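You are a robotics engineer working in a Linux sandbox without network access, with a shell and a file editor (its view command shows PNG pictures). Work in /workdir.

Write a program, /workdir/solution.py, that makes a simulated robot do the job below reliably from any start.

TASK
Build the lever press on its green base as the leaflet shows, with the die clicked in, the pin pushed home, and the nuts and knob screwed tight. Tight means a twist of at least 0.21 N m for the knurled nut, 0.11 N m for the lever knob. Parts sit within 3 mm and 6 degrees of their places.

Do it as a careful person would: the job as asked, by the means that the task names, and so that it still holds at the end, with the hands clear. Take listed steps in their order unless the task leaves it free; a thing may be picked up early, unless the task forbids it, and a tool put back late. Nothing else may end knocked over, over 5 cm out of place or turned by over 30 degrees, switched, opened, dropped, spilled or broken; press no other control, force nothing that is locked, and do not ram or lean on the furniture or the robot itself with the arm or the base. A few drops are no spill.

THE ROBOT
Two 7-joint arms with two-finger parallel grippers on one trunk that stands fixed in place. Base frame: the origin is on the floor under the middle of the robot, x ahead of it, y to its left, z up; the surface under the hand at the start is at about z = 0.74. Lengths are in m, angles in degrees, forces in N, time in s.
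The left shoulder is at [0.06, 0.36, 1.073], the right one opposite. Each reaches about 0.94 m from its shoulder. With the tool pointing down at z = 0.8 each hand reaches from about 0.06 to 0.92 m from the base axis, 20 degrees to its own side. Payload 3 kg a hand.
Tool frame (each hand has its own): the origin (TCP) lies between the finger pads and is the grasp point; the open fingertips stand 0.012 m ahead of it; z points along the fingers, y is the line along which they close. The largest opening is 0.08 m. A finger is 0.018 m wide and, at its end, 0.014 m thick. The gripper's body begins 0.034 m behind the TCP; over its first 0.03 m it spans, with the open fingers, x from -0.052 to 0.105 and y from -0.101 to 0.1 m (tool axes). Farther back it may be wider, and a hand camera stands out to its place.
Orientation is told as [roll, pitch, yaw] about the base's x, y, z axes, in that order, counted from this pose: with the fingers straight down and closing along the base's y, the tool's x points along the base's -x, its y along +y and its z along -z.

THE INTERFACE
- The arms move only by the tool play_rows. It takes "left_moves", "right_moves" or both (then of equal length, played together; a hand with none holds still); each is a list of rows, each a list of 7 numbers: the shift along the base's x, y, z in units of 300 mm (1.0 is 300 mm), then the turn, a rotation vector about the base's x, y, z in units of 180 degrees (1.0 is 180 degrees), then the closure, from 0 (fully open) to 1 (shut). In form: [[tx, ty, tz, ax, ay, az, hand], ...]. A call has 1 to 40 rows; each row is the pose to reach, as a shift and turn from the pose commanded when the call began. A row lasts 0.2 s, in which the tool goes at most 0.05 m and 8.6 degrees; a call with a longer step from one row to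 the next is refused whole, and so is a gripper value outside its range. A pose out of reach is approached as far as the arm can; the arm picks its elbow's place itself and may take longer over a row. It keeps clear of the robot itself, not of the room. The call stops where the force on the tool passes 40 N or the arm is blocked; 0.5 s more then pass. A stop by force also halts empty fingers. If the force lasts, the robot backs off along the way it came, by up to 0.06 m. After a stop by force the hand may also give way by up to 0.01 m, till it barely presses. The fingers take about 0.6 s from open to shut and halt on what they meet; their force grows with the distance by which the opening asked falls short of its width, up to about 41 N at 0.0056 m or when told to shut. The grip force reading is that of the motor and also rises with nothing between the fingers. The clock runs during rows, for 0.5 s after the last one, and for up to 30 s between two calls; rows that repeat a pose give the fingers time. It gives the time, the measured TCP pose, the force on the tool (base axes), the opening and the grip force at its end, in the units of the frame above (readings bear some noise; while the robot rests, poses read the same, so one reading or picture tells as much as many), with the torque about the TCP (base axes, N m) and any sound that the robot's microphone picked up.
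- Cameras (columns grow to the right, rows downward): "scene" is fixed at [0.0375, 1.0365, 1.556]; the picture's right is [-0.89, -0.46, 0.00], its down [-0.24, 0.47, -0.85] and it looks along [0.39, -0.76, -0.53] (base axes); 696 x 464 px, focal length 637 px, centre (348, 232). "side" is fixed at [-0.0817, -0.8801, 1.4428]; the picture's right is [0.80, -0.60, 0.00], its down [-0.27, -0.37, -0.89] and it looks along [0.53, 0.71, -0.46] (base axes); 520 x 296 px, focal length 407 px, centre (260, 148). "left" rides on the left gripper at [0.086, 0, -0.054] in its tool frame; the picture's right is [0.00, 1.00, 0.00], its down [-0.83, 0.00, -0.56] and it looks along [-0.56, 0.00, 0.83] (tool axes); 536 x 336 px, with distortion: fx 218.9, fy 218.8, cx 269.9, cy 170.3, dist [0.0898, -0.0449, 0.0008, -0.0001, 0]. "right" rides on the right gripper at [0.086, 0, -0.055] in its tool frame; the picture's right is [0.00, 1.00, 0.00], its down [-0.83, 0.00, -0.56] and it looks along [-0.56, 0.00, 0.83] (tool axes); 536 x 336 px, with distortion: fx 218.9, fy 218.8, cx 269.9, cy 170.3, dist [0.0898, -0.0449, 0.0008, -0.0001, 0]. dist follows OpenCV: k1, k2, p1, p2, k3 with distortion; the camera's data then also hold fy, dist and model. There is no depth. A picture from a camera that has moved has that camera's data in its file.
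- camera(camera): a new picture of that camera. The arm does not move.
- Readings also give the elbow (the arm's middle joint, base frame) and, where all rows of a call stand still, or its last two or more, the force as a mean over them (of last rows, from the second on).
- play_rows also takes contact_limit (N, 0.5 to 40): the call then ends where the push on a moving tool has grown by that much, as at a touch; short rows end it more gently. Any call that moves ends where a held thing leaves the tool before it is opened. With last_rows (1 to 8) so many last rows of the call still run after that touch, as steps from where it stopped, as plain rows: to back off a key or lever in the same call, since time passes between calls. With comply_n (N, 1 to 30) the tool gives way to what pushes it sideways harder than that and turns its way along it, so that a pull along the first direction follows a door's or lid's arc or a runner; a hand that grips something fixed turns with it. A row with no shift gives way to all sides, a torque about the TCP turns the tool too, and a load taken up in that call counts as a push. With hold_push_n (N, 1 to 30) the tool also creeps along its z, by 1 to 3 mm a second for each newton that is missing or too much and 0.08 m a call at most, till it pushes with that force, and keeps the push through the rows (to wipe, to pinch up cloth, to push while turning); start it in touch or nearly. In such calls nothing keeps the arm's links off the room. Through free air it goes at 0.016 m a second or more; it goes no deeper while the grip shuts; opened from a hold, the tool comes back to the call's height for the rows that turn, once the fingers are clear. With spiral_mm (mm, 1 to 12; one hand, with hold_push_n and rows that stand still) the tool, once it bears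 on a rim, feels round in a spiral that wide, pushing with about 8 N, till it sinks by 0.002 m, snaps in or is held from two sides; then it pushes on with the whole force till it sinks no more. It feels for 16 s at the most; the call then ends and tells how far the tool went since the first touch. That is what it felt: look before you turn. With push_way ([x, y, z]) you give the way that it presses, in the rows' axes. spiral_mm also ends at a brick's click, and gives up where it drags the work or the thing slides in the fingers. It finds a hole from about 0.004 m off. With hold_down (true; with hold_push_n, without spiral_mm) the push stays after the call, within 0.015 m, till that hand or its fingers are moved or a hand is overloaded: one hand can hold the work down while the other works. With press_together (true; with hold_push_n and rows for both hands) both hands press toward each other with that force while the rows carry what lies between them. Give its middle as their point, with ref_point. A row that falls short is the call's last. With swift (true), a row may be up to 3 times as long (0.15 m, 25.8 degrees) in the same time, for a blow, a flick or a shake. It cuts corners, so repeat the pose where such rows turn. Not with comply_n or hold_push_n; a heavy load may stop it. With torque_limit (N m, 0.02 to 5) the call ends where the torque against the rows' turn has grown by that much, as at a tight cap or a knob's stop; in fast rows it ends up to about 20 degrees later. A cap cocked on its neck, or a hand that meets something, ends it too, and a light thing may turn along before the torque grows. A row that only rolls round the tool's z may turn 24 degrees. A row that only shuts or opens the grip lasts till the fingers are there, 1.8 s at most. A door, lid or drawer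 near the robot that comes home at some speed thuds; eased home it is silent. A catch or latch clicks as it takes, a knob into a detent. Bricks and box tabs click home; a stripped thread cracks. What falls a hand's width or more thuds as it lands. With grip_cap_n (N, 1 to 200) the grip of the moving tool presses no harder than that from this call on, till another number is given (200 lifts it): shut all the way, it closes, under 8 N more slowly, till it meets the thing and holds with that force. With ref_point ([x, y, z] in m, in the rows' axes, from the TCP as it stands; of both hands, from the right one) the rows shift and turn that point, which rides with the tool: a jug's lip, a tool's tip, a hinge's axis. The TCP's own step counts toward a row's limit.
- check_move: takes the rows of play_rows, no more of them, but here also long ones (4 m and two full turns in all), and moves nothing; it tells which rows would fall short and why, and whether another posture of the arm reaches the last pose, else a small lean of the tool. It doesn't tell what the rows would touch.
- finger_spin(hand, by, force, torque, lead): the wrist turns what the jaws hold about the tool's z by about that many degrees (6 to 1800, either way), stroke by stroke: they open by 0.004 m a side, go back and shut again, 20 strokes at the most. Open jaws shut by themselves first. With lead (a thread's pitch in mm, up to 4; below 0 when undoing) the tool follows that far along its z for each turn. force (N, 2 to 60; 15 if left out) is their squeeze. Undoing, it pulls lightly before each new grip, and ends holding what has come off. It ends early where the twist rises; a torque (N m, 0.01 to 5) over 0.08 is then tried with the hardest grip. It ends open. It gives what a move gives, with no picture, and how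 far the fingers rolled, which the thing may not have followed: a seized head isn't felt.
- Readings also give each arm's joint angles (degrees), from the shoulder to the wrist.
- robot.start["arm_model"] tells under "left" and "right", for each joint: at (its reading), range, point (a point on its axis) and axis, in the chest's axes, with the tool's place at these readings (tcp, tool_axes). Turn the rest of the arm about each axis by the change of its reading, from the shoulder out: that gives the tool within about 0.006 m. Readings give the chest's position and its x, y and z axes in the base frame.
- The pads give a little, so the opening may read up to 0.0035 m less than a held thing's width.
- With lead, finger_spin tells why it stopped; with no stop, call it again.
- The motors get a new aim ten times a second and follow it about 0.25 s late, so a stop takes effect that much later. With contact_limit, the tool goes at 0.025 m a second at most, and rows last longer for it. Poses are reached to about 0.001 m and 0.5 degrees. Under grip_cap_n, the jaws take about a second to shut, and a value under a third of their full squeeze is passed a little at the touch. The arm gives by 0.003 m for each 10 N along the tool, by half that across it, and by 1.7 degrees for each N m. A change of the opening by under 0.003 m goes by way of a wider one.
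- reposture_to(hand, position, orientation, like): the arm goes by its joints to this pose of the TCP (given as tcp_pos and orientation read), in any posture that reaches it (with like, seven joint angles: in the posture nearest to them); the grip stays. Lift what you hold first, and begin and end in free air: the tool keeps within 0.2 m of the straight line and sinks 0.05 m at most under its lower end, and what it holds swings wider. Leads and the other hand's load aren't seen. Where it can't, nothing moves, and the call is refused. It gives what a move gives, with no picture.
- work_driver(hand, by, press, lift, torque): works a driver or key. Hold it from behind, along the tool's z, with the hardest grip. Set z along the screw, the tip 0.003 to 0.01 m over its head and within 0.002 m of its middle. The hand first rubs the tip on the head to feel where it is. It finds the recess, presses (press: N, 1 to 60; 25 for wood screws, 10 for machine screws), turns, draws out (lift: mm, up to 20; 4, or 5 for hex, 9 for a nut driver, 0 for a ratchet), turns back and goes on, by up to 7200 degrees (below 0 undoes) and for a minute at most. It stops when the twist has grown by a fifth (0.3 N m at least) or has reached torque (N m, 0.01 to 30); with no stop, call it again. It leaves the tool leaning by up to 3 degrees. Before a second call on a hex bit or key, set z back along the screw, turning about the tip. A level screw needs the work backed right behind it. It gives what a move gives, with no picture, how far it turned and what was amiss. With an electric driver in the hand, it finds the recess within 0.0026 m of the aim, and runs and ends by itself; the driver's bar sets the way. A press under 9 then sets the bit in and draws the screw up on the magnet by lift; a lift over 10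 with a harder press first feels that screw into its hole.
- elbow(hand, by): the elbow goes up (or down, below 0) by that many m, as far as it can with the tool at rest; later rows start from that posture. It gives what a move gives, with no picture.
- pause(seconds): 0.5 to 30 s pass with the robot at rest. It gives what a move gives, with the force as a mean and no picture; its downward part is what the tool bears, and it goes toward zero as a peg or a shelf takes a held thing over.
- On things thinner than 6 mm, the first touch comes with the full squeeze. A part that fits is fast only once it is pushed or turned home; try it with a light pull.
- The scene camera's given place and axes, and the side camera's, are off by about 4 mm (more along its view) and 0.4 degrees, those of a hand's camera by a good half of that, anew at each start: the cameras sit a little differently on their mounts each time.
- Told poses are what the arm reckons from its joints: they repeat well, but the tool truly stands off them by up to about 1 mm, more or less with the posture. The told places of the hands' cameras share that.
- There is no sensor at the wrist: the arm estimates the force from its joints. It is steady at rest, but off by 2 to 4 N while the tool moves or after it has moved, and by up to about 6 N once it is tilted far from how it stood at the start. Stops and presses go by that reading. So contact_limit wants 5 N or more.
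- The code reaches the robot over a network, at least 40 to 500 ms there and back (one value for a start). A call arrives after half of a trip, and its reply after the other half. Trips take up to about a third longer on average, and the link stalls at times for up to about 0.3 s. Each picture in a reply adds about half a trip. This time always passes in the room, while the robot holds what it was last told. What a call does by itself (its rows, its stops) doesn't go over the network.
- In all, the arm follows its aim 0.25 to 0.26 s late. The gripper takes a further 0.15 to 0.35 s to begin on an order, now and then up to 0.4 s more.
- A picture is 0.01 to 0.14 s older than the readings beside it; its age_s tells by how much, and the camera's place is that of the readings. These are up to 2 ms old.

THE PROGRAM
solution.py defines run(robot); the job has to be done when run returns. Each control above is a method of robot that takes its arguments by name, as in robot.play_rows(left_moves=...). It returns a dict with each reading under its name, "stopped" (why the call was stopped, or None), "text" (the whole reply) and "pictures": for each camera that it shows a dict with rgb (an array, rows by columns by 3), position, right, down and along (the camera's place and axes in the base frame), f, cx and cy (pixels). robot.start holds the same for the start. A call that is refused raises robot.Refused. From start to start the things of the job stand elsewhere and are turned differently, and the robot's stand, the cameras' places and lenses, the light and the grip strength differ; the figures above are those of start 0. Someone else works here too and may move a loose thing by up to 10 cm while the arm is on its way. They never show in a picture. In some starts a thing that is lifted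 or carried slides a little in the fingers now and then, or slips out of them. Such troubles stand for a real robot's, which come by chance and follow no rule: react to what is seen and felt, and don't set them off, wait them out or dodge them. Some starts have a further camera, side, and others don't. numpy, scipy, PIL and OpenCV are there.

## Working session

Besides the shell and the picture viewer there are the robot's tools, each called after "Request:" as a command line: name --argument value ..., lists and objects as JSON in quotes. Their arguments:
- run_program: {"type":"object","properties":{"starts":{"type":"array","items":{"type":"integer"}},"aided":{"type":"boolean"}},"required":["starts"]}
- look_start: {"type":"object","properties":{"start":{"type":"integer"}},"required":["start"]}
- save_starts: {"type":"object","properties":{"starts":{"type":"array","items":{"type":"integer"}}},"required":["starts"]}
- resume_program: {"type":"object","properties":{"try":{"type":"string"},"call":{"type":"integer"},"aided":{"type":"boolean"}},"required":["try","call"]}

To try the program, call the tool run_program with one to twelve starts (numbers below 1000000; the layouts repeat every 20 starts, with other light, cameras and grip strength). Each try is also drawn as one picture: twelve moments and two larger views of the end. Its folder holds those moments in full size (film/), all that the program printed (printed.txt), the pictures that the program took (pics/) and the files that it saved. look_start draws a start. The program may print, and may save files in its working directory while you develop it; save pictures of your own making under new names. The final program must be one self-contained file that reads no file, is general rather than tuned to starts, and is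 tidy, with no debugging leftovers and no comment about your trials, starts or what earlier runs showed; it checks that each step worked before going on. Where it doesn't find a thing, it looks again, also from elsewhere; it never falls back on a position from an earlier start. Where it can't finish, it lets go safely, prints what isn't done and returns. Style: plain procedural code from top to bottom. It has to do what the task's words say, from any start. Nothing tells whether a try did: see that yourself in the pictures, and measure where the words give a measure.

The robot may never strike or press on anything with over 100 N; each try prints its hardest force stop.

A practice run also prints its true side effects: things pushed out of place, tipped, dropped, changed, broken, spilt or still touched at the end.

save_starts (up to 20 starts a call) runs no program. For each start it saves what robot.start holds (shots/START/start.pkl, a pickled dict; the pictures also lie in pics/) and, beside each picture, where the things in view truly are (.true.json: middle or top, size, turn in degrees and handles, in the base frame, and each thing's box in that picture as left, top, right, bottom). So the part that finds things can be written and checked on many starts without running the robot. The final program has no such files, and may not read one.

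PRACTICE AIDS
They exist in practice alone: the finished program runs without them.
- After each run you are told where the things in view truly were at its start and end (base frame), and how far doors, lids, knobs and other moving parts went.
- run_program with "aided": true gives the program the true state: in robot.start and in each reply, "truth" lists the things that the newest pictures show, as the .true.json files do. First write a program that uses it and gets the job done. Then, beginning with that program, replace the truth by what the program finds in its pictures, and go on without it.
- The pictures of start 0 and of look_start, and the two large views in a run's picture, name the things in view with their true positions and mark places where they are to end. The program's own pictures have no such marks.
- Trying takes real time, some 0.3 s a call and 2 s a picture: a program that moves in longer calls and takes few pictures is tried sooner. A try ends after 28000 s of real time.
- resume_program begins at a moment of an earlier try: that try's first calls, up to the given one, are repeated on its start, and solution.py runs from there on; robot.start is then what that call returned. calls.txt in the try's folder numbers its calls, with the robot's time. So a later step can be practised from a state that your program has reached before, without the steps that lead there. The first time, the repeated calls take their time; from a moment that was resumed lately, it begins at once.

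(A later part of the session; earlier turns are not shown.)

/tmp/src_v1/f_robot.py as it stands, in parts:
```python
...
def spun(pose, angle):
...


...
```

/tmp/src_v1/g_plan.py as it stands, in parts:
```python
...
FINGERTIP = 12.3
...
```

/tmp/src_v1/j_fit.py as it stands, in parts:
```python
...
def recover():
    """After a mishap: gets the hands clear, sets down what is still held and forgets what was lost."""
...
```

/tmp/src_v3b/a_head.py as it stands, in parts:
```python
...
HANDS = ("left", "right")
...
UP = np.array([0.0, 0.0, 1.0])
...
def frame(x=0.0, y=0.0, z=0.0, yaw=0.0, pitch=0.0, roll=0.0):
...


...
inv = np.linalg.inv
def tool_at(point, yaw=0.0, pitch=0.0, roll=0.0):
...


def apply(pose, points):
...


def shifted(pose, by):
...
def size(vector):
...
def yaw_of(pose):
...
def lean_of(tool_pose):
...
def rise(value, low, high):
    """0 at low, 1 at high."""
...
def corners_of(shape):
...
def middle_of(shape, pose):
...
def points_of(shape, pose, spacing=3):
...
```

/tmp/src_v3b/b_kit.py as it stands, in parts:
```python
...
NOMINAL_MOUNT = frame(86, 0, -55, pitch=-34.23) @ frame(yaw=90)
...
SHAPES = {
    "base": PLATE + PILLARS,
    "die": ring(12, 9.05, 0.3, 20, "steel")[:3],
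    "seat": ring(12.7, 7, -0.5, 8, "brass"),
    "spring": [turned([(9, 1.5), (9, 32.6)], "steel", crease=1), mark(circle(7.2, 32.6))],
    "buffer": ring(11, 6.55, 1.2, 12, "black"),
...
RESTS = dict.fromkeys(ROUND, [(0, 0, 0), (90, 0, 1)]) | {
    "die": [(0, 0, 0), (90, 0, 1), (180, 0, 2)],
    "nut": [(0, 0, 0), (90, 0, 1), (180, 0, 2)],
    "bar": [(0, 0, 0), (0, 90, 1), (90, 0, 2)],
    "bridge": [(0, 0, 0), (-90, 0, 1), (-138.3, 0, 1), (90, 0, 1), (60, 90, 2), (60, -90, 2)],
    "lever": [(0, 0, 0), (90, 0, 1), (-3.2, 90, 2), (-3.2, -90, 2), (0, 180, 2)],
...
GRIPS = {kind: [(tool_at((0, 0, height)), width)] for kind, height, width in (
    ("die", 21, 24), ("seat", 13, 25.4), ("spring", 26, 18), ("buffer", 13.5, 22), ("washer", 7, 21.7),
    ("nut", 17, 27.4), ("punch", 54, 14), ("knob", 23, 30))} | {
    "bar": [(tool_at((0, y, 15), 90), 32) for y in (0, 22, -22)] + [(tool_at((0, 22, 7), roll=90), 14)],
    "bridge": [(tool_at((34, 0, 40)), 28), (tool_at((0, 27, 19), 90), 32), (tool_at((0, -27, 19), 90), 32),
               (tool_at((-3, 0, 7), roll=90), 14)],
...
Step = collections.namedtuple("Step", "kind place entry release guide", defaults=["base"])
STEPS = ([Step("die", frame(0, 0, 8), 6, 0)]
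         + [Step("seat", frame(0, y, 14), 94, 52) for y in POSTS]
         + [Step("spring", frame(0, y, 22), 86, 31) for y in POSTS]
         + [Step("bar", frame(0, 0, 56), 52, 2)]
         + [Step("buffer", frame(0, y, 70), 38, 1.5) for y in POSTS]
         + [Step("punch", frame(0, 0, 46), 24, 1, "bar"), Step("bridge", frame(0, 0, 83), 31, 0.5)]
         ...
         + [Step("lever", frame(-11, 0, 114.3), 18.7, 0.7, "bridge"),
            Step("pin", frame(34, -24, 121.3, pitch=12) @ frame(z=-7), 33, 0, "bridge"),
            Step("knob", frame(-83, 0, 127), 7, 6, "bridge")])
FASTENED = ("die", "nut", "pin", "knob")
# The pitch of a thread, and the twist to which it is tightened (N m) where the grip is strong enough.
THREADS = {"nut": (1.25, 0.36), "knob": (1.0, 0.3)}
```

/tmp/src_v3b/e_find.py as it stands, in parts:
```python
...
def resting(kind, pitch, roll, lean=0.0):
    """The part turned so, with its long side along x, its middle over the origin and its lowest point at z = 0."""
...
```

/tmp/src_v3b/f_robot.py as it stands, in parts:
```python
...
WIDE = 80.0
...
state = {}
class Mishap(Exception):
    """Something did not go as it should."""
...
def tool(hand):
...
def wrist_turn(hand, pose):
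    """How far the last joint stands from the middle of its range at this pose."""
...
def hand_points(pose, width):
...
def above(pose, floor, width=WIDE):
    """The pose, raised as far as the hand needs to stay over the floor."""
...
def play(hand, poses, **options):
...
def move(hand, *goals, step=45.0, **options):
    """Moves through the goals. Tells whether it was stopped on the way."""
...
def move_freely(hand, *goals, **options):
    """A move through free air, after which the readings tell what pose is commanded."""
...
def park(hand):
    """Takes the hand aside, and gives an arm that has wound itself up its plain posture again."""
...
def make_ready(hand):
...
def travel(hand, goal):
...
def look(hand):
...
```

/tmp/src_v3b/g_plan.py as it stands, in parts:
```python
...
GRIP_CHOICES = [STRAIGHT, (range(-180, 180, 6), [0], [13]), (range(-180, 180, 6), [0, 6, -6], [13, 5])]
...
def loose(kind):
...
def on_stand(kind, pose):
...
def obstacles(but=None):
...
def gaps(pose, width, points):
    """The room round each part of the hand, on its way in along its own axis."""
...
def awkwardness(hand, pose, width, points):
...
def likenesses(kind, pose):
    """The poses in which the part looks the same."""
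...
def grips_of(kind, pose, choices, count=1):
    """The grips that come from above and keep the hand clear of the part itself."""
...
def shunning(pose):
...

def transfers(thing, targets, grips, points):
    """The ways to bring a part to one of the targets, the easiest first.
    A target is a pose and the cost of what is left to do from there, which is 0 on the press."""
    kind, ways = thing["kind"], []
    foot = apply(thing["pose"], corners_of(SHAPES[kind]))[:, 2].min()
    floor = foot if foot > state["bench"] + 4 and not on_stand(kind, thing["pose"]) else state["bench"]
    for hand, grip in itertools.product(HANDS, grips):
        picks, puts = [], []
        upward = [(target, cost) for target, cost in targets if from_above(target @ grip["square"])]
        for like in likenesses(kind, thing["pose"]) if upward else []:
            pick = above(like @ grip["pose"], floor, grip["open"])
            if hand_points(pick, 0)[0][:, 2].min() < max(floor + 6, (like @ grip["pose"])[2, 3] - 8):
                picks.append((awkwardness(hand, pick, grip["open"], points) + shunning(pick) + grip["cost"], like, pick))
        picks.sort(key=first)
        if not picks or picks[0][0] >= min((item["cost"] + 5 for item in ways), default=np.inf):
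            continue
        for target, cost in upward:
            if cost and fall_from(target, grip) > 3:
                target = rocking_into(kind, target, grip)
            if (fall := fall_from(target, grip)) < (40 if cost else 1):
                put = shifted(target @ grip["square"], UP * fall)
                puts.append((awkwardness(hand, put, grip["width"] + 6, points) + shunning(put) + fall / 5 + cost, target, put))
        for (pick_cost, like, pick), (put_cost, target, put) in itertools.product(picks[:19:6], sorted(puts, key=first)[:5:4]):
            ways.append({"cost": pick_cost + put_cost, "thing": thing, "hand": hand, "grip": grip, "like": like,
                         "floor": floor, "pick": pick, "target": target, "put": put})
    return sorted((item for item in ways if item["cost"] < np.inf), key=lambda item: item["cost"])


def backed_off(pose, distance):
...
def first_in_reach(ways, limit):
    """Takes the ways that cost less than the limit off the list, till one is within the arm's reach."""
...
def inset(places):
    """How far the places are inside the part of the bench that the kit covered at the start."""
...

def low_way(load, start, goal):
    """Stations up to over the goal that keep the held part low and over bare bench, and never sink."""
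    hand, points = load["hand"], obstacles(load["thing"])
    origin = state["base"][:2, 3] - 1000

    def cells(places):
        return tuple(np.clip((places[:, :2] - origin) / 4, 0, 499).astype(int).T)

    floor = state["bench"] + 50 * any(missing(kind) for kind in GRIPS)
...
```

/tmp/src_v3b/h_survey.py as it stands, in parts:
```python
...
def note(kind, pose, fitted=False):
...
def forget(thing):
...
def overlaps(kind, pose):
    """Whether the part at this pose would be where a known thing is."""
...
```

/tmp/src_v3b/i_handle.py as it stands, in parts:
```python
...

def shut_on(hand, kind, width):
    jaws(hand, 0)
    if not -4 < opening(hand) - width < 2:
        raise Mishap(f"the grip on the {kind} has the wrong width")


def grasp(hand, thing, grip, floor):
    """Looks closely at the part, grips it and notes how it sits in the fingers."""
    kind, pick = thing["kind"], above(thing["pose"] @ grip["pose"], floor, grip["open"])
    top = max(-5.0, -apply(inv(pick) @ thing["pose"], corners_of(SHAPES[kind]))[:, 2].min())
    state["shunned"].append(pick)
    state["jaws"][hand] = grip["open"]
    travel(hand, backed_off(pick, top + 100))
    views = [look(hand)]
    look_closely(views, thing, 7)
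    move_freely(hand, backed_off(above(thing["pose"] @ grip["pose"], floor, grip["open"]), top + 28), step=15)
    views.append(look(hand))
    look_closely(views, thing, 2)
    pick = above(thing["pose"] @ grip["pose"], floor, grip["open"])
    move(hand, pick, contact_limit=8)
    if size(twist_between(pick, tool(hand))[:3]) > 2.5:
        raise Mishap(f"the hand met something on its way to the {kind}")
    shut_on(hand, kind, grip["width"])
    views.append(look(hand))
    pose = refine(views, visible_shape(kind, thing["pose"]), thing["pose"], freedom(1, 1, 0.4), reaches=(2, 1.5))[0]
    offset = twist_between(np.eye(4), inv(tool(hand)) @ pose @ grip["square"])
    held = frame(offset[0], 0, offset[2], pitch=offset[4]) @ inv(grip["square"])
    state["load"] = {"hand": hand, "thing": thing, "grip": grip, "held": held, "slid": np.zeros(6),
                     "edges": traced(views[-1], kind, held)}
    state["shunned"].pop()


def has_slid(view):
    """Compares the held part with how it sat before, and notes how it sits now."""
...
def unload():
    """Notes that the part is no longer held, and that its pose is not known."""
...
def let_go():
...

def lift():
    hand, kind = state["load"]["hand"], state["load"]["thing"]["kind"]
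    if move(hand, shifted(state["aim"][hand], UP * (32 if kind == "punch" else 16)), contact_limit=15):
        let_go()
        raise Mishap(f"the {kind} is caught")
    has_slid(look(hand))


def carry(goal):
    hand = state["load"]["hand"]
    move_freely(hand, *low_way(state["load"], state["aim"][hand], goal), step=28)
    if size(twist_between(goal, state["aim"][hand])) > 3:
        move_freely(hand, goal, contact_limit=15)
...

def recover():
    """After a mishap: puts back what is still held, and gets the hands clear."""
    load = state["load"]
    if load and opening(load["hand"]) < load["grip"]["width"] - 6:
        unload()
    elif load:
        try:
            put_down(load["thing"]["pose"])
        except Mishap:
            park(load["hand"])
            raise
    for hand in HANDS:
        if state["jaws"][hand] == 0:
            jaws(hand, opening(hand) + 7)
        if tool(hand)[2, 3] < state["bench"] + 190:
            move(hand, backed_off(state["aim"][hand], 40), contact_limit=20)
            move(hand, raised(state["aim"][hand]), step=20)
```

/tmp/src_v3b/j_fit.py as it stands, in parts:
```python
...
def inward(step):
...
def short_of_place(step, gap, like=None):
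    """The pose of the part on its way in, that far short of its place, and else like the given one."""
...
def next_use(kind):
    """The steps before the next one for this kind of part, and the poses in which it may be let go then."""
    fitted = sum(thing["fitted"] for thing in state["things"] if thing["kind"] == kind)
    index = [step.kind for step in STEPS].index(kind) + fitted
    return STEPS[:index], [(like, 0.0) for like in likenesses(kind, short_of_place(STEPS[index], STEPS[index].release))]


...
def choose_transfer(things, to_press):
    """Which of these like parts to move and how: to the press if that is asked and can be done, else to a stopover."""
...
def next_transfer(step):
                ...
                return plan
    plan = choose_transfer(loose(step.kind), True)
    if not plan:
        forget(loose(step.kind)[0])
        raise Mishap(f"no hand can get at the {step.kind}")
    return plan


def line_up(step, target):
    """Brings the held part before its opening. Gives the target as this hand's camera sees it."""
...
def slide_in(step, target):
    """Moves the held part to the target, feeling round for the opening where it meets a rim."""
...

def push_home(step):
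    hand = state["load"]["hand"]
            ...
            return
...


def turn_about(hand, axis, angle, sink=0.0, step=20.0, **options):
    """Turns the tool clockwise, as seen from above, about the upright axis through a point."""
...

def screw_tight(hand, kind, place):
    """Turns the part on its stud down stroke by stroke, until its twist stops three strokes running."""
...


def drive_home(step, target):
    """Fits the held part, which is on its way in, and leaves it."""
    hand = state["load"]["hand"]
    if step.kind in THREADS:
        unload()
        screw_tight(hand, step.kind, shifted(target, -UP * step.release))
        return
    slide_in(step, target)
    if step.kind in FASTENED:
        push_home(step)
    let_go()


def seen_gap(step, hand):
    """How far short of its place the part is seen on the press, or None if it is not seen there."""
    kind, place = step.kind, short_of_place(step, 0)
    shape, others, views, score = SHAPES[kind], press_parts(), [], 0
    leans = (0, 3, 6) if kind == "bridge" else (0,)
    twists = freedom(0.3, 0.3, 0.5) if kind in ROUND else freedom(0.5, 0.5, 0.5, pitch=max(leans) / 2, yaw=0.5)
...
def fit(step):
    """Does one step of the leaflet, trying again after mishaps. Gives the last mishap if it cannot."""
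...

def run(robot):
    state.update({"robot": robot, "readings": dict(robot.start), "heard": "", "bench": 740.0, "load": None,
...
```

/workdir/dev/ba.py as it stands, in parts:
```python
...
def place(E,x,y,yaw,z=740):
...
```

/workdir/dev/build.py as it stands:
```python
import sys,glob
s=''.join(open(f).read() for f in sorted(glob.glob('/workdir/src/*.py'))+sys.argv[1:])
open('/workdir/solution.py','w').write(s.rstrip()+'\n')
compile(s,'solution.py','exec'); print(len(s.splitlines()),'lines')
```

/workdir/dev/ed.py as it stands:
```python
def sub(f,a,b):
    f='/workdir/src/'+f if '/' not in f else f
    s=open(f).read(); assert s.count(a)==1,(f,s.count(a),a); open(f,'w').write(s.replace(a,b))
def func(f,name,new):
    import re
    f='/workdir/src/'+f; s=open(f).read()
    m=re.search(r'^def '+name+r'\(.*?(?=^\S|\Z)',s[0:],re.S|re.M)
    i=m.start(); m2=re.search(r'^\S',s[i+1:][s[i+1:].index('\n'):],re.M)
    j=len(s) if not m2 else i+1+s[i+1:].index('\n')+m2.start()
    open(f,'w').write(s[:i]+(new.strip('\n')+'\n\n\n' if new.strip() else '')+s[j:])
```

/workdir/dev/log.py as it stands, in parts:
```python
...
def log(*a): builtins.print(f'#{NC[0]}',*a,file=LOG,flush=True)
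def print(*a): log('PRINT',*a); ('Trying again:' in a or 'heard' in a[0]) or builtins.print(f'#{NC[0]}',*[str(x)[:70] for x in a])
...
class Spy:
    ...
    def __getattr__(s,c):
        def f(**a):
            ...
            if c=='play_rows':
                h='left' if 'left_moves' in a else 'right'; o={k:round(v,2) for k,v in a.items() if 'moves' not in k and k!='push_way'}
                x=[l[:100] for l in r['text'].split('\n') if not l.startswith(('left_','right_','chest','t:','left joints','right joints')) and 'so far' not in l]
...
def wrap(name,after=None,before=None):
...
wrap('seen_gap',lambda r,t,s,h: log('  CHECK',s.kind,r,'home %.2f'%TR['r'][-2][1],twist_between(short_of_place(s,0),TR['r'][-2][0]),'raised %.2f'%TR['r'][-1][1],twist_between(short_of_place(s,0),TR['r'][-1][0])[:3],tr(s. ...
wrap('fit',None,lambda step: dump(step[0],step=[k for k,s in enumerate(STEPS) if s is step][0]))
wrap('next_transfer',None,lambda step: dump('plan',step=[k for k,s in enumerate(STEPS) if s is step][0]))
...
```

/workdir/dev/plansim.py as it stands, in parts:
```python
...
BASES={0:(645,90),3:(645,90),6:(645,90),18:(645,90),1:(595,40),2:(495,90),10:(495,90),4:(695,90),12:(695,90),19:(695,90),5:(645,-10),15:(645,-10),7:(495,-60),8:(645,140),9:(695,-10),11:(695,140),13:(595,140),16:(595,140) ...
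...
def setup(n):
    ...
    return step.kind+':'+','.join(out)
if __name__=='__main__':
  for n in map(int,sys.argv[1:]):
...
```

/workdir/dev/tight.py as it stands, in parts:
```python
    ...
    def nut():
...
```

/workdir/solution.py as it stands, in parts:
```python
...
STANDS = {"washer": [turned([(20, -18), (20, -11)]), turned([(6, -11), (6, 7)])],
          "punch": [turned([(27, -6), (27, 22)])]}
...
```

```bash
cd /workdir && python - <<'EOF'
exec(open('dev/ed.py').read())
sub('b_kit.py','''Step("pin", frame(34, -24, 121.3, pitch=12) @ frame(z=-7), 33, 0, "bridge"),''','''Step("pin", frame(34, -24, 114.3), 33, 0, "bridge"),''')
sub('b_kit.py','''# The pitch of a thread, and the twist to which it is tightened (N m) where the grip is strong enough.
THREADS = {"nut": (1.25, 0.36), "knob": (1.0, 0.3)}''','''# The pin goes in rolled about its axis, so that the fingers pass the nut.
PIN_ROLL = frame(z=7, pitch=12) @ frame(z=-7)
# A thread's pitch, the twist that counts as tight (N m), the length of a stroke that measures it,
# and the hardest grip (N), with which the fingers slip before the thread can strip.
THREADS = {"nut": (1.25, 0.21, 120, 32), "knob": (1.0, 0.16, 60, 22)}''')
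func('f_robot.py','jaws','''
def jaws(hand, width, squeeze=200):
    state["jaws"][hand] = width
    play(hand, [state["aim"][hand]] * 2, grip_cap_n=squeeze)
''')
sub('i_handle.py','''def shut_on(hand, kind, width):
    jaws(hand, 0)''','''def shut_on(hand, kind, width, squeeze=200):
    jaws(hand, 0, squeeze)''')
sub('i_handle.py','''top + 28), step=15)''','''top + 28), contact_limit=12)''')
sub('i_handle.py','''    move(hand, pick, contact_limit=8)''','''    move(hand, *(backed_off(pick, gap) for gap in (3, 2, 1, 0)), contact_limit=8)''')
sub('j_fit.py','''    return STEPS[:index], [(like, 0.0) for like in likenesses(kind, short_of_place(STEPS[index], STEPS[index].release))]''',
'''    pose = short_of_place(STEPS[index], STEPS[index].release)
    return STEPS[:index], [(like, 0.0) for like in likenesses(kind, pose @ PIN_ROLL if kind == "pin" else pose)]''')
func('j_fit.py','push_home','''
def click_in(step):
    hand = state["load"]["hand"]
    for newtons in (12, 20, 28):
        play(hand, [state["aim"][hand]] * 8, hold_push_n=newtons, push_way=list(inward(step)))
        if "snap" in state["heard"] or "click" in state["heard"]:
            return
    raise Mishap(f"the {step.kind} did not click in")


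def push_home(step):
    """Pushes on the end of the pin's head with the side of the shut fingers."""
    touches = [short_of_place(step, 17) @ GRIPS["pin"][0][0] @ frame(yaw=yaw) for yaw in (0, 180)]
    hand, touch = min(itertools.product(HANDS, touches), key=lambda item: awkwardness(*item, 0, np.zeros((0, 3))))
    before = shifted(touch, -inward(step) * 8)
    state["jaws"][hand] = 2
    make_ready(hand)
    travel(hand, backed_off(before, 40))
    move_freely(hand, before, contact_limit=10)
    move(hand, shifted(touch, inward(step) * 4), step=1, contact_limit=7)
    move_freely(hand, before, backed_off(before, 40), step=15)
''')
func('j_fit.py','screw_tight','''
def twists_over(hand, axis, angle, count):
    """Turns the tool step by step, and gives the twist that is read after each step."""
    start = state["aim"][hand]
    return [play(hand, [spun(start, -angle * k / count, axis)])[hand + "_moment"][2] for k in range(1, count + 1)]


def screw_tight(hand, kind, place):
    """Runs the part down its stud, and turns on slowly until three strokes have met enough twist."""
    (grip, width), (pitch, tight, stroke, squeeze) = GRIPS[kind][0], THREADS[kind]
    axis, turned_by, stops, proofs, idle = place[:3, 3], 200.0, 0, 0, []
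    for _ in range(26):
        jaws(hand, width + 5.5)
        height = grip[2, 3] + 1 + max(0.0, 5.5 - (turned_by + 100) / 360) * pitch
        level = tool_at(axis + UP * height, yaw_of(tool(hand)))
        move_freely(hand, level)
        if proofs == 3:
            move_freely(hand, backed_off(level, 45), step=15)
            return
        if turned_by < 1900 and stops < 3:
            turn_about(hand, axis, wrist_turn(hand, level) - 100)
            shut_on(hand, kind, width, squeeze)
            stops = stops + 1 if turn_about(hand, axis, 200, torque_limit=0.4)["stopped"] else 0
        else:
            idle += twists_over(hand, axis, wrist_turn(hand, level) - 100, 15)
            shut_on(hand, kind, width, squeeze)
            twists = np.convolve(twists_over(hand, axis, stroke, stroke // 3), np.ones(3) / 3, "valid")
            proofs += np.percentile(twists, 85) - np.mean(idle) > tight
        turned_by += 100 - wrist_turn(hand, tool(hand))
    raise Mishap(f"the {kind} did not get tight")
''')
func('j_fit.py','drive_home','''
def drive_home(step, target):
    """Fits the held part, which is on its way in, and leaves it."""
    load = state["load"]
    if step.kind in THREADS:
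        unload()
        screw_tight(load["hand"], step.kind, shifted(target, -UP * step.release))
        return
    slide_in(step, target)
    if step.kind == "die":
        click_in(step)
    if step.kind == "pin":
        level = state["aim"][load["hand"]] @ load["held"] @ inv(load["held"] @ PIN_ROLL)
        move(load["hand"], level, contact_limit=12)
    let_go()
    if step.kind == "pin":
        push_home(step)
''')
EOF
python - <<'EOF'
src=open('/workdir/dev/plansim.py').read().split("if __name__")[0]; exec(src)
for n in (0,1,2,4,5,7,8,9,11,13,14,17):
    setup(n); state['things']=state['things'][:1]
    for s in STEPS: t=note(s.kind,short_of_place(s,0),True)
    step=STEPS[-2]; P=obstacles(state['things'][-2])
    touches = [short_of_place(step, 17) @ GRIPS["pin"][0][0] @ frame(yaw=yaw) for yaw in (0, 180)]
    print(n,[(h[0],round(yaw_of(t)),round(awkwardness(h,t,0,P),1),round(awkwardness(h,t,0,P[:0]),1)) for h in HANDS for t in touches], gaps(touches[0],2,P).round(),gaps(shifted(touches[1],(0,4,0)),2,P).round())
EOF
```

```text
0 [('l', 90, inf, inf), ('l', -90, np.float64(2.2), np.float64(0.4)), ('r', 90, np.float64(2.2), np.float64(0.4)), ('r', -90, inf, inf)] [10. 15. 40. 48. 49. 38. 65.  5. 16. 19. 99.] [ 7. 15. 40. 28. 48. 45. 65.  5. 15. 15. 99.]
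1 [('l', 90, inf, inf), ('l', -90, np.float64(2.2), np.float64(0.4)), ('r', 90, np.float64(2.2), np.float64(0.4)), ('r', -90, inf, inf)] [ 9. 15. 40. 48. 49. 38. 65.  5. 16. 19. 99.] [ 8. 14. 40. 28. 48. 45. 65.  5. 15. 15. 99.]
2 [('l', 90, inf, inf), ('l', -90, np.float64(2.2), np.float64(0.4)), ('r', 90, np.float64(2.2), np.float64(0.4)), ('r', -90, inf, inf)] [ 9. 15. 40. 48. 49. 38. 64.  5. 16. 19. 99.] [ 7. 14. 40. 28. 48. 45. 64.  5. 15. 15. 99.]
4 [('l', 90, inf, inf), ('l', -90, np.float64(2.2), np.float64(0.4)), ('r', 90, np.float64(3.8), np.float64(2.0)), ('r', -90, inf, inf)] [ 9. 15. 40. 48. 49. 38. 65.  5. 16. 19. 99.] [ 7. 15. 40. 28. 48. 45. 65.  5. 15. 15. 99.]
5 [('l', 90, inf, inf), ('l', -90, np.float64(2.2), np.float64(0.4)), ('r', 90, np.float64(2.2), np.float64(0.4)), ('r', -90, inf, inf)] [ 9. 15. 40. 48. 49. 38. 64.  5. 16. 19. 99.] [ 7. 14. 40. 28. 48. 45. 64.  5. 15. 15. 99.]
7 [('l', 90, inf, inf), ('l', -90, np.float64(2.1), np.float64(0.4)), ('r', 90, np.float64(2.1), np.float64(0.4)), ('r', -90, inf, inf)] [10. 15. 40. 48. 49. 38. 65.  5. 16. 19. 99.] [ 7. 15. 40. 28. 48. 45. 65.  5. 15. 15. 99.]
8 [('l', 90, np.float64(4.1), np.float64(2.4)), ('l', -90, np.float64(2.1), np.float64(0.4)), ('r', 90, np.float64(3.0), np.float64(1.3)), ('r', -90, inf, inf)] [10. 15. 40. 48. 49. 38. 64.  5. 16. 19. 99.] [ 7. 14. 40. 28. 48. 45. 64.  5. 15. 15. 99.]
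9 [('l', 90, inf, inf), ('l', -90, np.float64(3.9), np.float64(2.1)), ('r', 90, np.float64(2.2), np.float64(0.4)), ('r', -90, inf, inf)] [ 9. 15. 40. 48. 49. 38. 65.  5. 16. 19. 99.] [ 8. 15. 40. 28. 48. 45. 65.  5. 15. 15. 99.]
11 [('l', 90, np.float64(4.2), np.float64(2.4)), ('l', -90, np.float64(2.2), np.float64(0.4)), ('r', 90, inf, inf), ('r', -90, inf, inf)] [ 9. 15. 40. 48. 49. 38. 65.  5. 16. 19. 99.] [ 8. 15. 40. 28. 48. 45. 65.  5. 15. 15. 99.]
13 [('l', 90, inf, inf), ('l', -90, np.float64(2.2), np.float64(0.4)), ('r', 90, np.float64(2.2), np.float64(0.4)), ('r', -90, inf, inf)] [ 9. 15. 40. 48. 49. 38. 64.  5. 16. 19. 99.] [ 7. 14. 40. 28. 48. 45. 64.  5. 15. 15. 99.]
14 [('l', 90, inf, inf), ('l', -90, np.float64(2.2), np.float64(0.4)), ('r', 90, np.float64(2.2), np.float64(0.4)), ('r', -90, inf, inf)] [ 9. 15. 40. 48. 49. 38. 65.  5. 16. 19. 99.] [ 8. 15. 40. 28. 48. 45. 65.  5. 15. 15. 99.]
17 [('l', 90, inf, inf), ('l', -90, np.float64(2.2), np.float64(0.4)), ('r', 90, np.float64(2.2), np.float64(0.4)), ('r', -90, inf, inf)] [ 9. 15. 40. 48. 49. 38. 65.  5. 16. 19. 99.] [ 7. 15. 40. 28. 48. 45. 65.  5. 15. 15. 99.]
```

```bash
cd /workdir && python - <<'EOF'
exec(open('dev/ed.py').read())
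s=open('src/j_fit.py').read()
i=s.index('def run(robot):')
s=s[:i]+'''def make_sure_of_pin():
    """The pin sits loosely in its holes, so it is pushed home once more after the work on the lever."""
    step = next(step for step in STEPS if step.kind == "pin")
    state["things"] = [thing for thing in state["things"] if thing["kind"] != "pin"]
    recover()
    if seen_gap(step, push_home(step)) != 0:
        raise Mishap("the pin is not seen to be home")


def attempt(action):
    """Tries the action up to three times. Gives the last mishap if it never works."""
    for _ in range(3):
        try:
            return action()
        except Mishap as mishap:
            trouble = str(mishap)
    return trouble


def run(robot):
    state.update({"robot": robot, "readings": dict(robot.start), "heard": "", "bench": 740.0, "load": None,
                  "last seen": {}, "jaws": dict.fromkeys(HANDS, WIDE), "mount": dict.fromkeys(HANDS, NOMINAL_MOUNT)})
    state["aim"] = {hand: tool(hand) for hand in HANDS}
    to_do, trouble = list(STEPS), attempt(get_to_know_bench)
    while to_do and not trouble:
        trouble = fit(to_do[0])
        if not trouble:
            to_do.pop(0)
    trouble = trouble or attempt(make_sure_of_pin)
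    attempt(recover)
    for hand in HANDS:
        with contextlib.suppress(Mishap):
            park(hand)
    if trouble:
        print(f"Stopped: {trouble}. Not fitted:", ", ".join(step.kind for step in to_do) or "nothing")
    else:
        print("The press is built.")
'''
open('src/j_fit.py','w').write(s)
sub('j_fit.py','''    """Pushes on the end of the pin's head with the side of the shut fingers."""''','''    """Pushes on the end of the pin's head with the side of the shut fingers. Tells which hand did it."""''')
sub('j_fit.py','''    move_freely(hand, before, backed_off(before, 40), step=15)
''','''    move_freely(hand, before, backed_off(before, 40), step=15)
    return hand
''')
s=open('dev/log.py').read()
s=s.replace("o={k:round(v,2) for k,v in a.items() if 'moves' not in k and k!='push_way'}","o={k:round(v,2) for k,v in a.items() if 'moves' not in k and k not in('push_way','grip_cap_n')}")
s=s.replace("wrap('fit',None","""def _tw(r,t,h,axis,angle,n):
    log('  TWIST' if angle>0 and state['jaws'][h]==0 else '  idle',round(angle),'mean %.2f p85 %.2f'%(np.mean(r),np.percentile(np.convolve(r,np.ones(3)/3,'valid'),85)),'F',state['readings'][h+'_gripper_force'],
        *([[t['yaw'] for t in state['robot'].camera(camera=h)['truth'] if t['name'][-3:] in('nut','nob') and size(np.array(t['centre'][:2])*1000-axis[:2])<10]] if 'now' in TR and state['jaws'][h]==0 else []))
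wrap('twists_over',_tw)
wrap('fit',None""")
open('dev/log.py','w').write(s)
EOF
cat > dev/nearsim.py <<'EOF'
src=open('/workdir/dev/plansim.py').read().split("if __name__")[0]; exec(src)
def can_pick(kind,pose,points):
    foot=apply(pose,corners_of(SHAPES[kind]))[:,2].min(); floor=foot if foot>state['bench']+4 else state['bench']
    for tier,choices in enumerate(GRIP_CHOICES):
        for hand,grip in itertools.product(HANDS,grips_of(kind,pose,choices,99)):
            for like in likenesses(kind,pose):
                pick=above(like@grip['pose'],floor,grip['open'])
                if hand_points(pick,0)[0][:,2].min()<max(floor+6,(like@grip['pose'])[2,3]-8) and awkwardness(hand,pick,grip['open'],points)<np.inf: return tier
    return -1
if __name__=='__main__':
  rng=np.random.default_rng(int(sys.argv[1])); N=int(sys.argv[2]); cache={}
  for kind in sys.argv[3:]:
    res=[]; bad=[]; t=time.time(); rng=np.random.default_rng(int(sys.argv[1]))
    for _ in range(N):
        n=int(rng.integers(20))
        if n not in cache: setup(n); cache[n]=dict(state)
        state.update(cache[n]); state['things']=list(state['things'])
        for s in STEPS[:[s.kind for s in STEPS].index(kind)]:
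            if loose(s.kind): forget(loose(s.kind)[0])
            note(s.kind,short_of_place(s,0),True)
        for x in loose(kind): forget(x)
        P=obstacles(); tree=KDTree(P); pitch,roll,rank=RESTS[kind][0 if rng.random()<0.5 and kind!='punch' else rng.integers(1,len(RESTS[kind]))]
        if kind in('bar','lever') and pitch==90: pitch,roll,rank=RESTS[kind][0]
        while 1:
            level=14*(rng.random()<.5); xy=rng.uniform(-1,1,2)*(100,135)
            pose=frame(*(state['base'][:2,3]+xy),state['bench']+level,rng.uniform(0,360))@resting(kind,pitch,roll)
            B=points_of(SHAPES[kind],pose); L=apply(inv(state['base']),B); inside=(np.abs(L[:,:2])<(48,80)).all(1)
            if level and (np.abs(xy)<(44,76)).all() and tree.query(B[L[:,2]>17])[0].min()>2.5 and not overlaps(kind,pose) or not level and not inside.any() and tree.query(B)[0].min()>2.5 and not overlaps(kind,pose): break
        res.append(can_pick(kind,pose,P))
        if res[-1]<0: bad.append('%d:(%d,%d,%d)r%d'%(BASES[n][0],*xy,level,rank))
    print(kind,[res.count(k) for k in (0,1,2,3,-1)],*bad,'%ds'%(time.time()-t),flush=True)
EOF
export OMP_NUM_THREADS=1; (timeout 560 python dev/nearsim.py 0 30 die seat spring bar buffer punch > /tmp/n1.txt 2>&1 & timeout 560 python dev/nearsim.py 0 30 bridge lever pin washer nut knob > /tmp/n2.txt 2>&1; wait); cat /tmp/n1.txt /tmp/n2.txt | cut -c1-400
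```

```text
die [13, 12, 1, 0, 4] 645:(-77,61,0)r1 695:(-70,-25,0)r1 645:(82,-117,0)r1 645:(50,111,0)r1 2s
seat [9, 16, 0, 0, 5] 645:(10,25,14)r1 695:(-72,55,0)r1 695:(65,8,0)r1 645:(-61,128,0)r1 645:(-64,67,0)r1 4s
spring [13, 14, 0, 0, 3] 645:(61,16,0)r1 695:(69,-95,0)r1 645:(65,8,0)r1 3s
bar [12, 15, 2, 0, 1] 645:(-78,24,0)r0 5s
buffer [9, 13, 0, 0, 8] 645:(61,16,0)r1 695:(91,-35,0)r1 645:(30,-61,14)r1 595:(33,123,0)r1 495:(15,27,14)r1 645:(-72,55,0)r1 645:(82,-6,0)r1 695:(65,8,0)r1 6s
punch [0, 15, 3, 0, 12] 695:(85,-16,0)r1 695:(-11,116,0)r1 595:(85,-117,0)r1 595:(76,2,0)r1 695:(57,-109,0)r1 695:(-82,56,0)r1 645:(99,-40,0)r1 645:(84,-93,0)r1 695:(15,17,14)r1 495:(64,-27,0)r1 695:(-47,-131,0)r1 645:(-26,-32,14)r1 5s
bridge [14, 12, 2, 0, 2] 645:(-40,20,14)r2 695:(-67,-111,0)r1 2s
lever [9, 5, 1, 0, 15] 495:(-52,101,0)r0 645:(89,-10,0)r2 645:(-31,-18,14)r2 495:(85,67,0)r0 695:(-85,0,0)r0 645:(57,-109,0)r0 495:(84,-93,0)r2 595:(6,92,0)r0 495:(19,-38,14)r0 695:(31,58,14)r0 695:(-99,44,0)r0 645:(26,-53,14)r2 645:(-82,-13,0)r0 495:(-8,26,14)r2 595:(-78,-56,0)r0 10s
pin [4, 4, 3, 0, 19] 495:(-99,96,0)r0 695:(-83,89,0)r1 695:(85,-16,0)r0 695:(42,116,0)r1 495:(-86,92,0)r1 595:(-54,-101,0)r0 645:(61,16,0)r1 695:(91,-35,0)r1 645:(-70,-25,0)r1 645:(30,-61,14)r1 645:(-50,-96,0)r1 495:(0,-90,0)r1 595:(-82,56,0)r0 495:(64,130,0)r1 695:(39,-46,14)r0 695:(84,-93,0)r0 595:(-37,58,14)r1 645:(-78,-12,0)r0 645:(67,69,0)r0 4s
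washer [8, 13, 1, 0, 8] 695:(85,-16,0)r0 645:(61,16,0)r1 695:(91,-35,0)r1 645:(30,-61,14)r1 495:(15,27,14)r1 645:(-72,55,0)r1 645:(82,-6,0)r1 695:(65,8,0)r1 10s
nut [9, 14, 1, 0, 6] 645:(89,-10,0)r1 645:(-77,61,0)r1 695:(-70,-25,0)r1 695:(-66,-28,0)r1 645:(14,-109,0)r1 645:(-15,23,14)r0 12s
knob [9, 13, 1, 0, 7] 695:(85,-16,0)r0 495:(-42,23,14)r1 645:(-70,-25,0)r1 695:(83,-100,0)r1 645:(-27,-22,14)r0 495:(-39,12,14)r1 695:(97,-19,0)r0 30s
```

```bash
cd /workdir && python - <<'EOF'
exec(open('dev/ed.py').read())
sub('g_plan.py','''    foot = apply(thing["pose"], corners_of(SHAPES[kind]))[:, 2].min()
    floor = foot if foot > state["bench"] + 4 and not on_stand(kind, thing["pose"]) else state["bench"]
    for hand''','''    floor = floor_under(thing)
    for hand''')
sub('g_plan.py','''def transfers(''','''def floor_under(thing):
    foot = apply(thing["pose"], corners_of(SHAPES[thing["kind"]]))[:, 2].min()
    return foot if foot > state["bench"] + 4 and not on_stand(thing["kind"], thing["pose"]) else state["bench"]


def transfers(''')
sub('g_plan.py','''def low_way(''','''def lanes(thing, points):
    """Where the fingertips can be set behind a part, with the direction and the lengths by which it can be shoved."""
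    body, middle = points_of(SHAPES[thing["kind"]], thing["pose"]), middle_of(SHAPES[thing["kind"]], thing["pose"])
    walls = KDTree(points[points[:, 2] > floor_under(thing) + 3])
    least = min(2.5, walls.query(body)[0].min() - 0.7)
    for heading in range(0, 360, 15):
        ahead, aside = frame(yaw=heading)[:3, :2].T
        shifts = ahead * np.arange(4, 120, 4)[:, None]
        free = [walls.query(body + shift)[0].min() > max(least, min(size(shift) / 6, 2.5)) for shift in shifts]
        free &= inset((middle + shifts)[:, :2]) > min(30, inset(middle[None, :2])[0])
        across = (body - middle) @ aside
        for offset in {0, 6, -6, round(0.8 * across.min()), round(0.8 * across.max())} if free[:5].all() else ():
            if (met := np.abs(across - offset) < 14).any():
                behind = ((body[met] - middle) @ ahead).min() - 20
                yield middle + ahead * behind + aside * offset, shifts[np.cumprod(free) > 0][1::3], abs(offset)


def shoves(thing):
    """The strokes of the shut fingertips that shove a part towards open bench, as ways like those of transfers."""
    points, middle, ways = obstacles(thing), middle_of(SHAPES[thing["kind"]], thing["pose"]), []
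    points = points[np.linalg.norm((points - middle)[:, :2], axis=1) < 260]
    with_part = np.vstack([points, points_of(SHAPES[thing["kind"]], thing["pose"])])
    tall = KDTree(points[points[:, 2] > state["bench"] + 40, :2])
    for spot, shifts, offset in lanes(thing, points):
        room = np.minimum(tall.query((middle + shifts)[:, :2])[0], 115) + np.arange(len(shifts)) * 2
        for yaw, lean in itertools.product(range(0, 360, 30), (0, 20, -20, 42, -42)):
            start = above(tool_at((*spot[:2], 0), yaw, lean) @ frame(z=-FINGERTIP), floor_under(thing) + 1.5, 0)
            bound = min((item["cost"] + 4 for item in ways), default=np.inf) + room.max() / 2
            for hand in HANDS:
                if (cost := awkwardness(hand, start, 0, with_part) + shunning(start) + offset / 8) < bound:
                    clear = itertools.takewhile(lambda shift: awkwardness(hand, shifted(start, shift), 0, points) < 40, shifts)
                    if (count := len(list(clear))) > 1:
                        best = 1 + room[1:count].argmax()
                        ways.append({"cost": cost - room[best] / 2, "thing": thing, "hand": hand,
                                     "pick": start, "put": shifted(start, shifts[best])})
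    return ways


def low_way(''')
sub('i_handle.py','''def recover(''','''def shove(thing):
    """Pushes a part that no hand can grip where it lies. Tells whether there was a way to."""
    plan = None if on_stand(thing["kind"], thing["pose"]) else first_in_reach(shoves(thing), np.inf)
    if plan:
        hand, start = plan["hand"], plan["pick"]
        forget(thing)
        state["shunned"].append(start)
        state["jaws"][hand] = 1
        travel(hand, backed_off(start, 100))
        move_freely(hand, start, contact_limit=8)
        move(hand, plan["put"], step=5, contact_limit=9)
        state["last seen"][thing["kind"]] = thing["pose"][:3, 3] + (tool(hand) - start)[:3, 3]
        move_freely(hand, backed_off(state["aim"][hand], 60), contact_limit=20)
    return bool(plan)


def recover(''')
func('i_handle.py','lift','''
def lift():
    hand, thing = state["load"]["hand"], state["load"]["thing"]
    kind, aim = thing["kind"], state["aim"][hand]
    goal = backed_off(aim, 16 + lean_of(aim) / 2)
    if on_stand(kind, thing["pose"]):
        goal = shifted(aim, UP * (32 if kind == "punch" else 16))
    if move(hand, goal, contact_limit=15):
        let_go()
        raise Mishap(f"the {kind} is caught")
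    has_slid(look(hand))
''')
sub('j_fit.py','''    plan = choose_transfer(loose(step.kind), True)
    if not plan:
        forget(loose(step.kind)[0])
        raise Mishap(f"no hand can get at the {step.kind}")
    return plan''','''    plan = choose_transfer(loose(step.kind), True)
    thing = plan["thing"] if plan else loose(step.kind)[0]
    if (not plan or len(state["shunned"]) in (5, 9, 13)) and shove(thing):
        raise Mishap(f"the {step.kind} had to be pushed to where it can be gripped")
    if not plan:
        forget(thing)
        raise Mishap(f"no hand can get at the {step.kind}")
    return plan''')
s=open('dev/nearsim.py').read()
s=s.replace("""        if res[-1]<0: bad.append('%d:(%d,%d,%d)r%d'%(BASES[n][0],*xy,level,rank))""","""        if res[-1]<0:
            txt='%d:(%d,%d,%d)r%d'%(BASES[n][0],*xy,level,rank)
            for k in range(3):
                th=note(kind,pose); t1=time.time(); p=first_in_reach(shoves(th),np.inf); forget(th)
                if not p: txt+=' NONE'; break
                d=(p['put']-p['pick'])[:3,3]; pose=shifted(pose,d-d/size(d)*5); m=middle_of(SHAPES[kind],pose)-state['base'][:3,3]
                if level and not (np.abs(m[:2])<(48,80)).all(): pose=shifted(pose,-UP*14); level=0
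                txt+='>(%d,%d)L%d/%ds'%(*m[:2],lean_of(p['pick'])+.5,time.time()-t1)
                if can_pick(kind,pose,P)>=0: res[-1]=3; break
            bad.append(txt+('' if res[-1]==3 else ' FAIL')+' |')""")
open('dev/nearsim.py','w').write(s)
EOF
export OMP_NUM_THREADS=1; (timeout 570 python dev/nearsim.py 0 30 die seat spring bar buffer punch > /tmp/n1.txt 2>&1 & timeout 570 python dev/nearsim.py 0 30 bridge lever pin washer nut knob > /tmp/n2.txt 2>&1; wait); cat /tmp/n1.txt /tmp/n2.txt | cut -c1-900
```

```text
die [13, 12, 1, 3, 1] 645:(-77,61,0)r1>(-77,-1)L42/7s>(-105,-108)L0/6s | 695:(-70,-25,0)r1>(-178,-53)L42/7s | 645:(82,-117,0)r1>(82,-168)L0/4s>(86,-153)L0/3s>(76,-191)L0/2s FAIL | 645:(50,111,0)r1>(100,25)L42/3s | 40s
seat [9, 16, 0, 4, 1] 645:(10,25,14)r1>(33,11)L42/4s>(33,122)L20/8s>(86,69)L42/3s | 695:(-72,55,0)r1>(-91,35)L42/9s | 695:(65,8,0)r1>(65,23)L0/1s>(65,-3)L0/1s>(65,23)L0/1s FAIL | 645:(-61,128,0)r1>(-117,224)L42/3s | 645:(-64,67,0)r1>(-77,43)L0/5s | 45s
spring [13, 14, 0, 2, 1] 645:(61,16,0)r1>(90,-90)L0/4s | 695:(69,-95,0)r1>(69,-44)L0/2s>(69,-17)L0/0s>(69,9)L0/0s FAIL | 645:(65,8,0)r1>(93,-98)L0/6s | 19s
bar [12, 15, 2, 1, 0] 645:(-78,24,0)r0>(-123,-19)L42/9s | 14s
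buffer [9, 13, 0, 5, 3] 645:(61,16,0)r1>(61,127)L0/5s | 695:(91,-35,0)r1 NONE FAIL | 645:(30,-61,14)r1>(95,-23)L20/10s>(114,-96)L0/7s | 595:(33,123,0)r1>(62,230)L42/9s | 495:(15,27,14)r1 NONE FAIL | 645:(-72,55,0)r1>(-147,11)L42/4s | 645:(82,-6,0)r1>(82,-117)L0/8s | 695:(65,8,0)r1 NONE FAIL | 62s
punch [0, 15, 3, 10, 2] 695:(85,-16,0)r1>(96,-26)L0/3s>(92,-12)L20/1s | 695:(-11,116,0)r1>(-107,90)L42/6s | 595:(85,-117,0)r1>(92,-143)L42/9s | 595:(76,2,0)r1>(104,110)L0/7s | 695:(57,-109,0)r1>(93,-146)L20/7s | 695:(-82,56,0)r1>(-82,167)L0/11s | 645:(99,-40,0)r1>(99,70)L0/6s | 645:(84,-93,0)r1>(104,-21)L0/11s | 695:(15,17,14)r1>(29,13)L20/1s NONE FAIL | 495:(64,-27,0)r1>(77,-50)L42/4s>(92,-46)L0/7s>(81,-57)L0/7s FAIL | 695:(-47,-131,0)r1>(-126,-53)L0/8s | 645:(-26,-32,14)r1>(-122,23)L42/7s | 111s
bridge [14, 12, 2, 2, 0] 645:(-40,20,14)r2>(-151,20)L42/7s | 695:(-67,-111,0)r1>(11,-189)L0/11s | 21s
lever [9, 5, 1, 13, 2] 495:(-52,101,0)r0>(3,197)L0/10s | 645:(89,-10,0)r2>(89,-121)L0/12s | 645:(-31,-18,14)r2>(52,-41)L42/2s NONE FAIL | 495:(85,67,0)r0>(56,174)L42/4s | 695:(-85,0,0)r0>(-181,55)L42/22s | 645:(57,-109,0)r0>(86,-217)L42/9s | 495:(84,-93,0)r2>(113,-201)L42/20s | 595:(6,92,0)r0>(-89,147)L42/8s | 495:(19,-38,14)r0>(74,-135)L42/9s | 695:(31,58,14)r0>(31,169)L42/9s | 695:(-99,44,0)r0>(-154,-51)L0/21s | 645:(26,-53,14)r2>(81,-149)L42/10s | 645:(-82,-13,0)r0>(-138,82)L42/13s | 495:(-8,26,14)r2>(-34,19)L42/2s>(-8,26)L0/1s>(-34,19)L42/2s FAIL | 595:(-78,-56,0)r0>(-134,39)L42/17s | 192s
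pin [4, 4, 3, 15, 4] 495:(-99,96,0)r0>(-70,203)L0/14s | 695:(-83,89,0)r1>(-190,61)L42/9s | 695:(85,-16,0)r0 NONE FAIL | 695:(42,116,0)r1>(-13,212)L42/6s | 495:(-86,92,0)r1>(-31,188)L42/7s | 595:(-54,-101,0)r0>(-165,-101)L42/11s | 645:(61,16,0)r1>(61,1)L42/4s NONE FAIL | 695:(91,-35,0)r1 NONE FAIL | 645:(-70,-25,0)r1>(-178,3)L42/5s | 645:(30,-61,14)r1>(1,-168)L42/7s>(57,-264)L0/8s | 645:(-50,-96,0)r1>(-157,-125)L42/8s | 495:(0,-90,0)r1>(-79,-169)L42/5s>(-23,-265)L42/5s | 595:(-82,56,0)r0>(-193,56)L42/19s | 495:(64,130,0)r1>(8,226)L0/9s | 695:(39,-46,14)r0>(46,-33)L42/8s>(53,-7)L42/9s>(61,-20)L42/5s FAIL | 695:(84,-93,0)r0>(56,-201)L42/7s | 595:(-37,58,14)r1>(-8,165)L42/6s | 645:(-78,-12,0)r0>(-134,-109)L42/16s | 645:(67,69,0)r0>(67,144)L42/5s | 203s
washer [8, 13, 1, 2, 6] 695:(85,-16,0)r0 NONE FAIL | 645:(61,16,0)r1>(72,5)L42/5s NONE FAIL | 695:(91,-35,0)r1 NONE FAIL | 645:(30,-61,14)r1>(1,-168)L42/9s | 495:(15,27,14)r1 NONE FAIL | 645:(-72,55,0)r1>(-150,-23)L42/4s | 645:(82,-6,0)r1 NONE FAIL | 695:(65,8,0)r1 NONE FAIL | 62s
nut [9, 14, 1, 5, 1] 645:(89,-10,0)r1>(89,-121)L0/8s | 645:(-77,61,0)r1>(-184,33)L42/9s | 695:(-70,-25,0)r1>(-126,-121)L42/8s | 695:(-66,-28,0)r1>(-122,-124)L42/6s | 645:(14,-109,0)r1>(-64,-188)L42/10s | 645:(-15,23,14)r0 NONE FAIL | 59s
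```

```bash
cd /workdir && python - <<'EOF'
exec(open('dev/ed.py').read())
sub('g_plan.py','''        room = np.minimum(tall.query((middle + shifts)[:, :2])[0], 115) + np.arange(len(shifts)) * 2
''','''        room = np.minimum(tall.query((middle + shifts)[:, :2])[0] + np.arange(len(shifts)) * 2, 125)
        room -= 20 * rise(apply(inv(state["base"]), middle + shifts)[:, 0], 0, 120)
''')
EOF
ls dev; for r in 61 63 71 73; do ls runs/022_start$r/s*_plan.pkl | tail -20 | sed 's/.*\///; s/_plan.pkl//' | tr '\n' ' '; grep -m1 "no hand" runs/022_start$r/log.txt; done
```

```text
ba.py
bases.pkl
build.py
cal.pkl
calall.py
cmap.py
dims.py
drop.py
ed.py
ex_lib.py
findtest.py
fumble.py
lg.sh
lies.py
lies2.py
liesim.py
log.py
nearsim.py
off.py
p1.py
p2.py
p3.py
partfits.pkl
pl.py
plansim.py
s0.py
show.py
sum.sh
tight.py
ut.py
s0717 s0802 s0883 s0899 s0951 s0977 s1003 s1029 s1055 s1081 s1107 s1133 s1159 s1185 s1211 s1237 s1263 s1289 s1315 s1341 #951 PRINT Trying again: no hand can get at the lever
s0672 s0753 s0775 s0840 s0892 s0931 s0983 s1036 s1089 s1128 s1167 s1220 s1359 s1412 s1467 s1519 s1661 s1715 s1754 s1806 #840 PRINT Trying again: no hand can get at the pin
s0511 s0531 s0612 s0675 s0701 s0727 s0753 s0779 s0805 s0831 s0857 s0883 s0909 s0935 s0963 s0989 s1015 s1041 s1067 s1093 #675 PRINT Trying again: no hand can get at the nut
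s0568 s0648 s0732 s0782 s0808 s0834 s0860 s0886 s0912 s0938 s0964 s0990 s1016 s1042 s1068 s1094 s1120 s1146 s1172 s1198 #782 PRINT Trying again: no hand can get at the lever
```

```bash
cd /workdir && cat > dev/mkresume.py <<'EOF'
# mkresume.py 022_start61 951 [nsteps] -> builds solution.py that goes on from that state pickle
import sys,glob,pickle,base64,os,zlib
f=sorted(glob.glob(f'/workdir/runs/{sys.argv[1]}/s{int(sys.argv[2]):04d}_*.pkl'))[0]
S=pickle.load(open(f,'rb')); S['stands']=[(len(a),b) for a,b in S['stands']]
open('/tmp/resume.py','w').write('''
import base64,zlib
def get_to_know_bench():
    S=pickle.loads(zlib.decompress(base64.b64decode(%r))); TR['from']=S.pop('step')
    S['stands']=[(STANDS['punch' if a==1 else 'washer'],b) for a,b in S['stands']]
    state.update(S)
_fit=fit
def fit(step):
    k=[j for j,s in enumerate(STEPS) if s is step][0]
    return None if k<TR['from'] else _fit(step) if k<TR['from']+%d else 'practice over'
_run2=run
def run(robot):
    robot.start.update(robot.pause(seconds=0.5)); _run2(robot)
'''%(base64.b64encode(zlib.compress(pickle.dumps(S))),int(sys.argv[3]) if len(sys.argv)>3 else 99))
os.system('python /workdir/dev/build.py dev/log.py /tmp/resume.py')
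EOF
python dev/mkresume.py 022_start73 782
```

```text
1850 lines
```

Request:
resume_program --try "022_start73" --call 782 --aided true

```text
start 73: the program ran to its end; ended at 3449 s after 635 calls; force stops 0; side effects: none; picture: runs/027_start73/film.png
truly, at the start (base frame, m): spring seat middle [0.754, 0.178, 0.744], turned 102.0 degrees; return spring middle [0.748, 0.42, 0.757], turned -173.0 degrees; rubber buffer middle [0.507, 0.221, 0.746], turned -147.0 degrees; thick washer middle [0.563, -0.049, 0.76], turned -114.0 degrees; spring seat middle [0.697, 0.133, 0.744], turned -85.0 degrees; return spring middle [0.461, 0.353, 0.757], turned 138.0 degrees; rubber buffer middle [0.697, 0.247, 0.746], turned -126.0 degrees; thick washer middle [0.543, -0.095, 0.76], turned -114.0 degrees; slide bar middle [0.515, 0.428, 0.747], turned 17.0 degrees; punch middle [0.39, 0.109, 0.78], turned -69.0 degrees; press bridge middle [0.714, 0.008, 0.765], turned -176.0 degrees; press lever middle [0.686, -0.179, 0.75], turned -50.0 degrees; pivot pin middle [0.473, 0.147, 0.747], turned -89.0 degrees; nest die middle [0.38, 0.431, 0.75], turned 113.0 degrees; knurled nut middle [0.417, 0.256, 0.748], turned -82.0 degrees; knurled nut middle [0.387, 0.053, 0.748], turned 0.0 degrees
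truly, at the end (base frame, m): spring seat middle [0.595, 0.092, 0.758], turned 61.0 degrees; return spring middle [0.595, 0.189, 0.779], turned 145.0 degrees; rubber buffer middle [0.595, 0.092, 0.816], turned -57.0 degrees; thick washer middle [0.594, 0.188, 0.839], turned -96.0 degrees; spring seat middle [0.595, 0.188, 0.758], turned -126.0 degrees; return spring middle [0.595, 0.093, 0.779], turned 138.0 degrees; rubber buffer middle [0.595, 0.188, 0.816], turned -147.0 degrees; thick washer middle [0.594, 0.092, 0.839], turned -102.0 degrees; slide bar middle [0.595, 0.14, 0.803], turned -90.0 degrees; punch middle [0.595, 0.14, 0.82], turned 99.0 degrees; press bridge middle [0.609, 0.14, 0.848], turned -90.0 degrees; press lever middle [0.583, 0.141, 0.864], turned -90.0 degrees; pivot pin middle [0.628, 0.133, 0.861], turned 13.0 degrees; nest die middle [0.595, 0.14, 0.758], turned 77.0 degrees; knurled nut middle [0.595, 0.092, 0.85], turned -114.0 degrees; knurled nut middle [0.595, 0.188, 0.85], turned -42.0 degrees
#634 The press is built.
```

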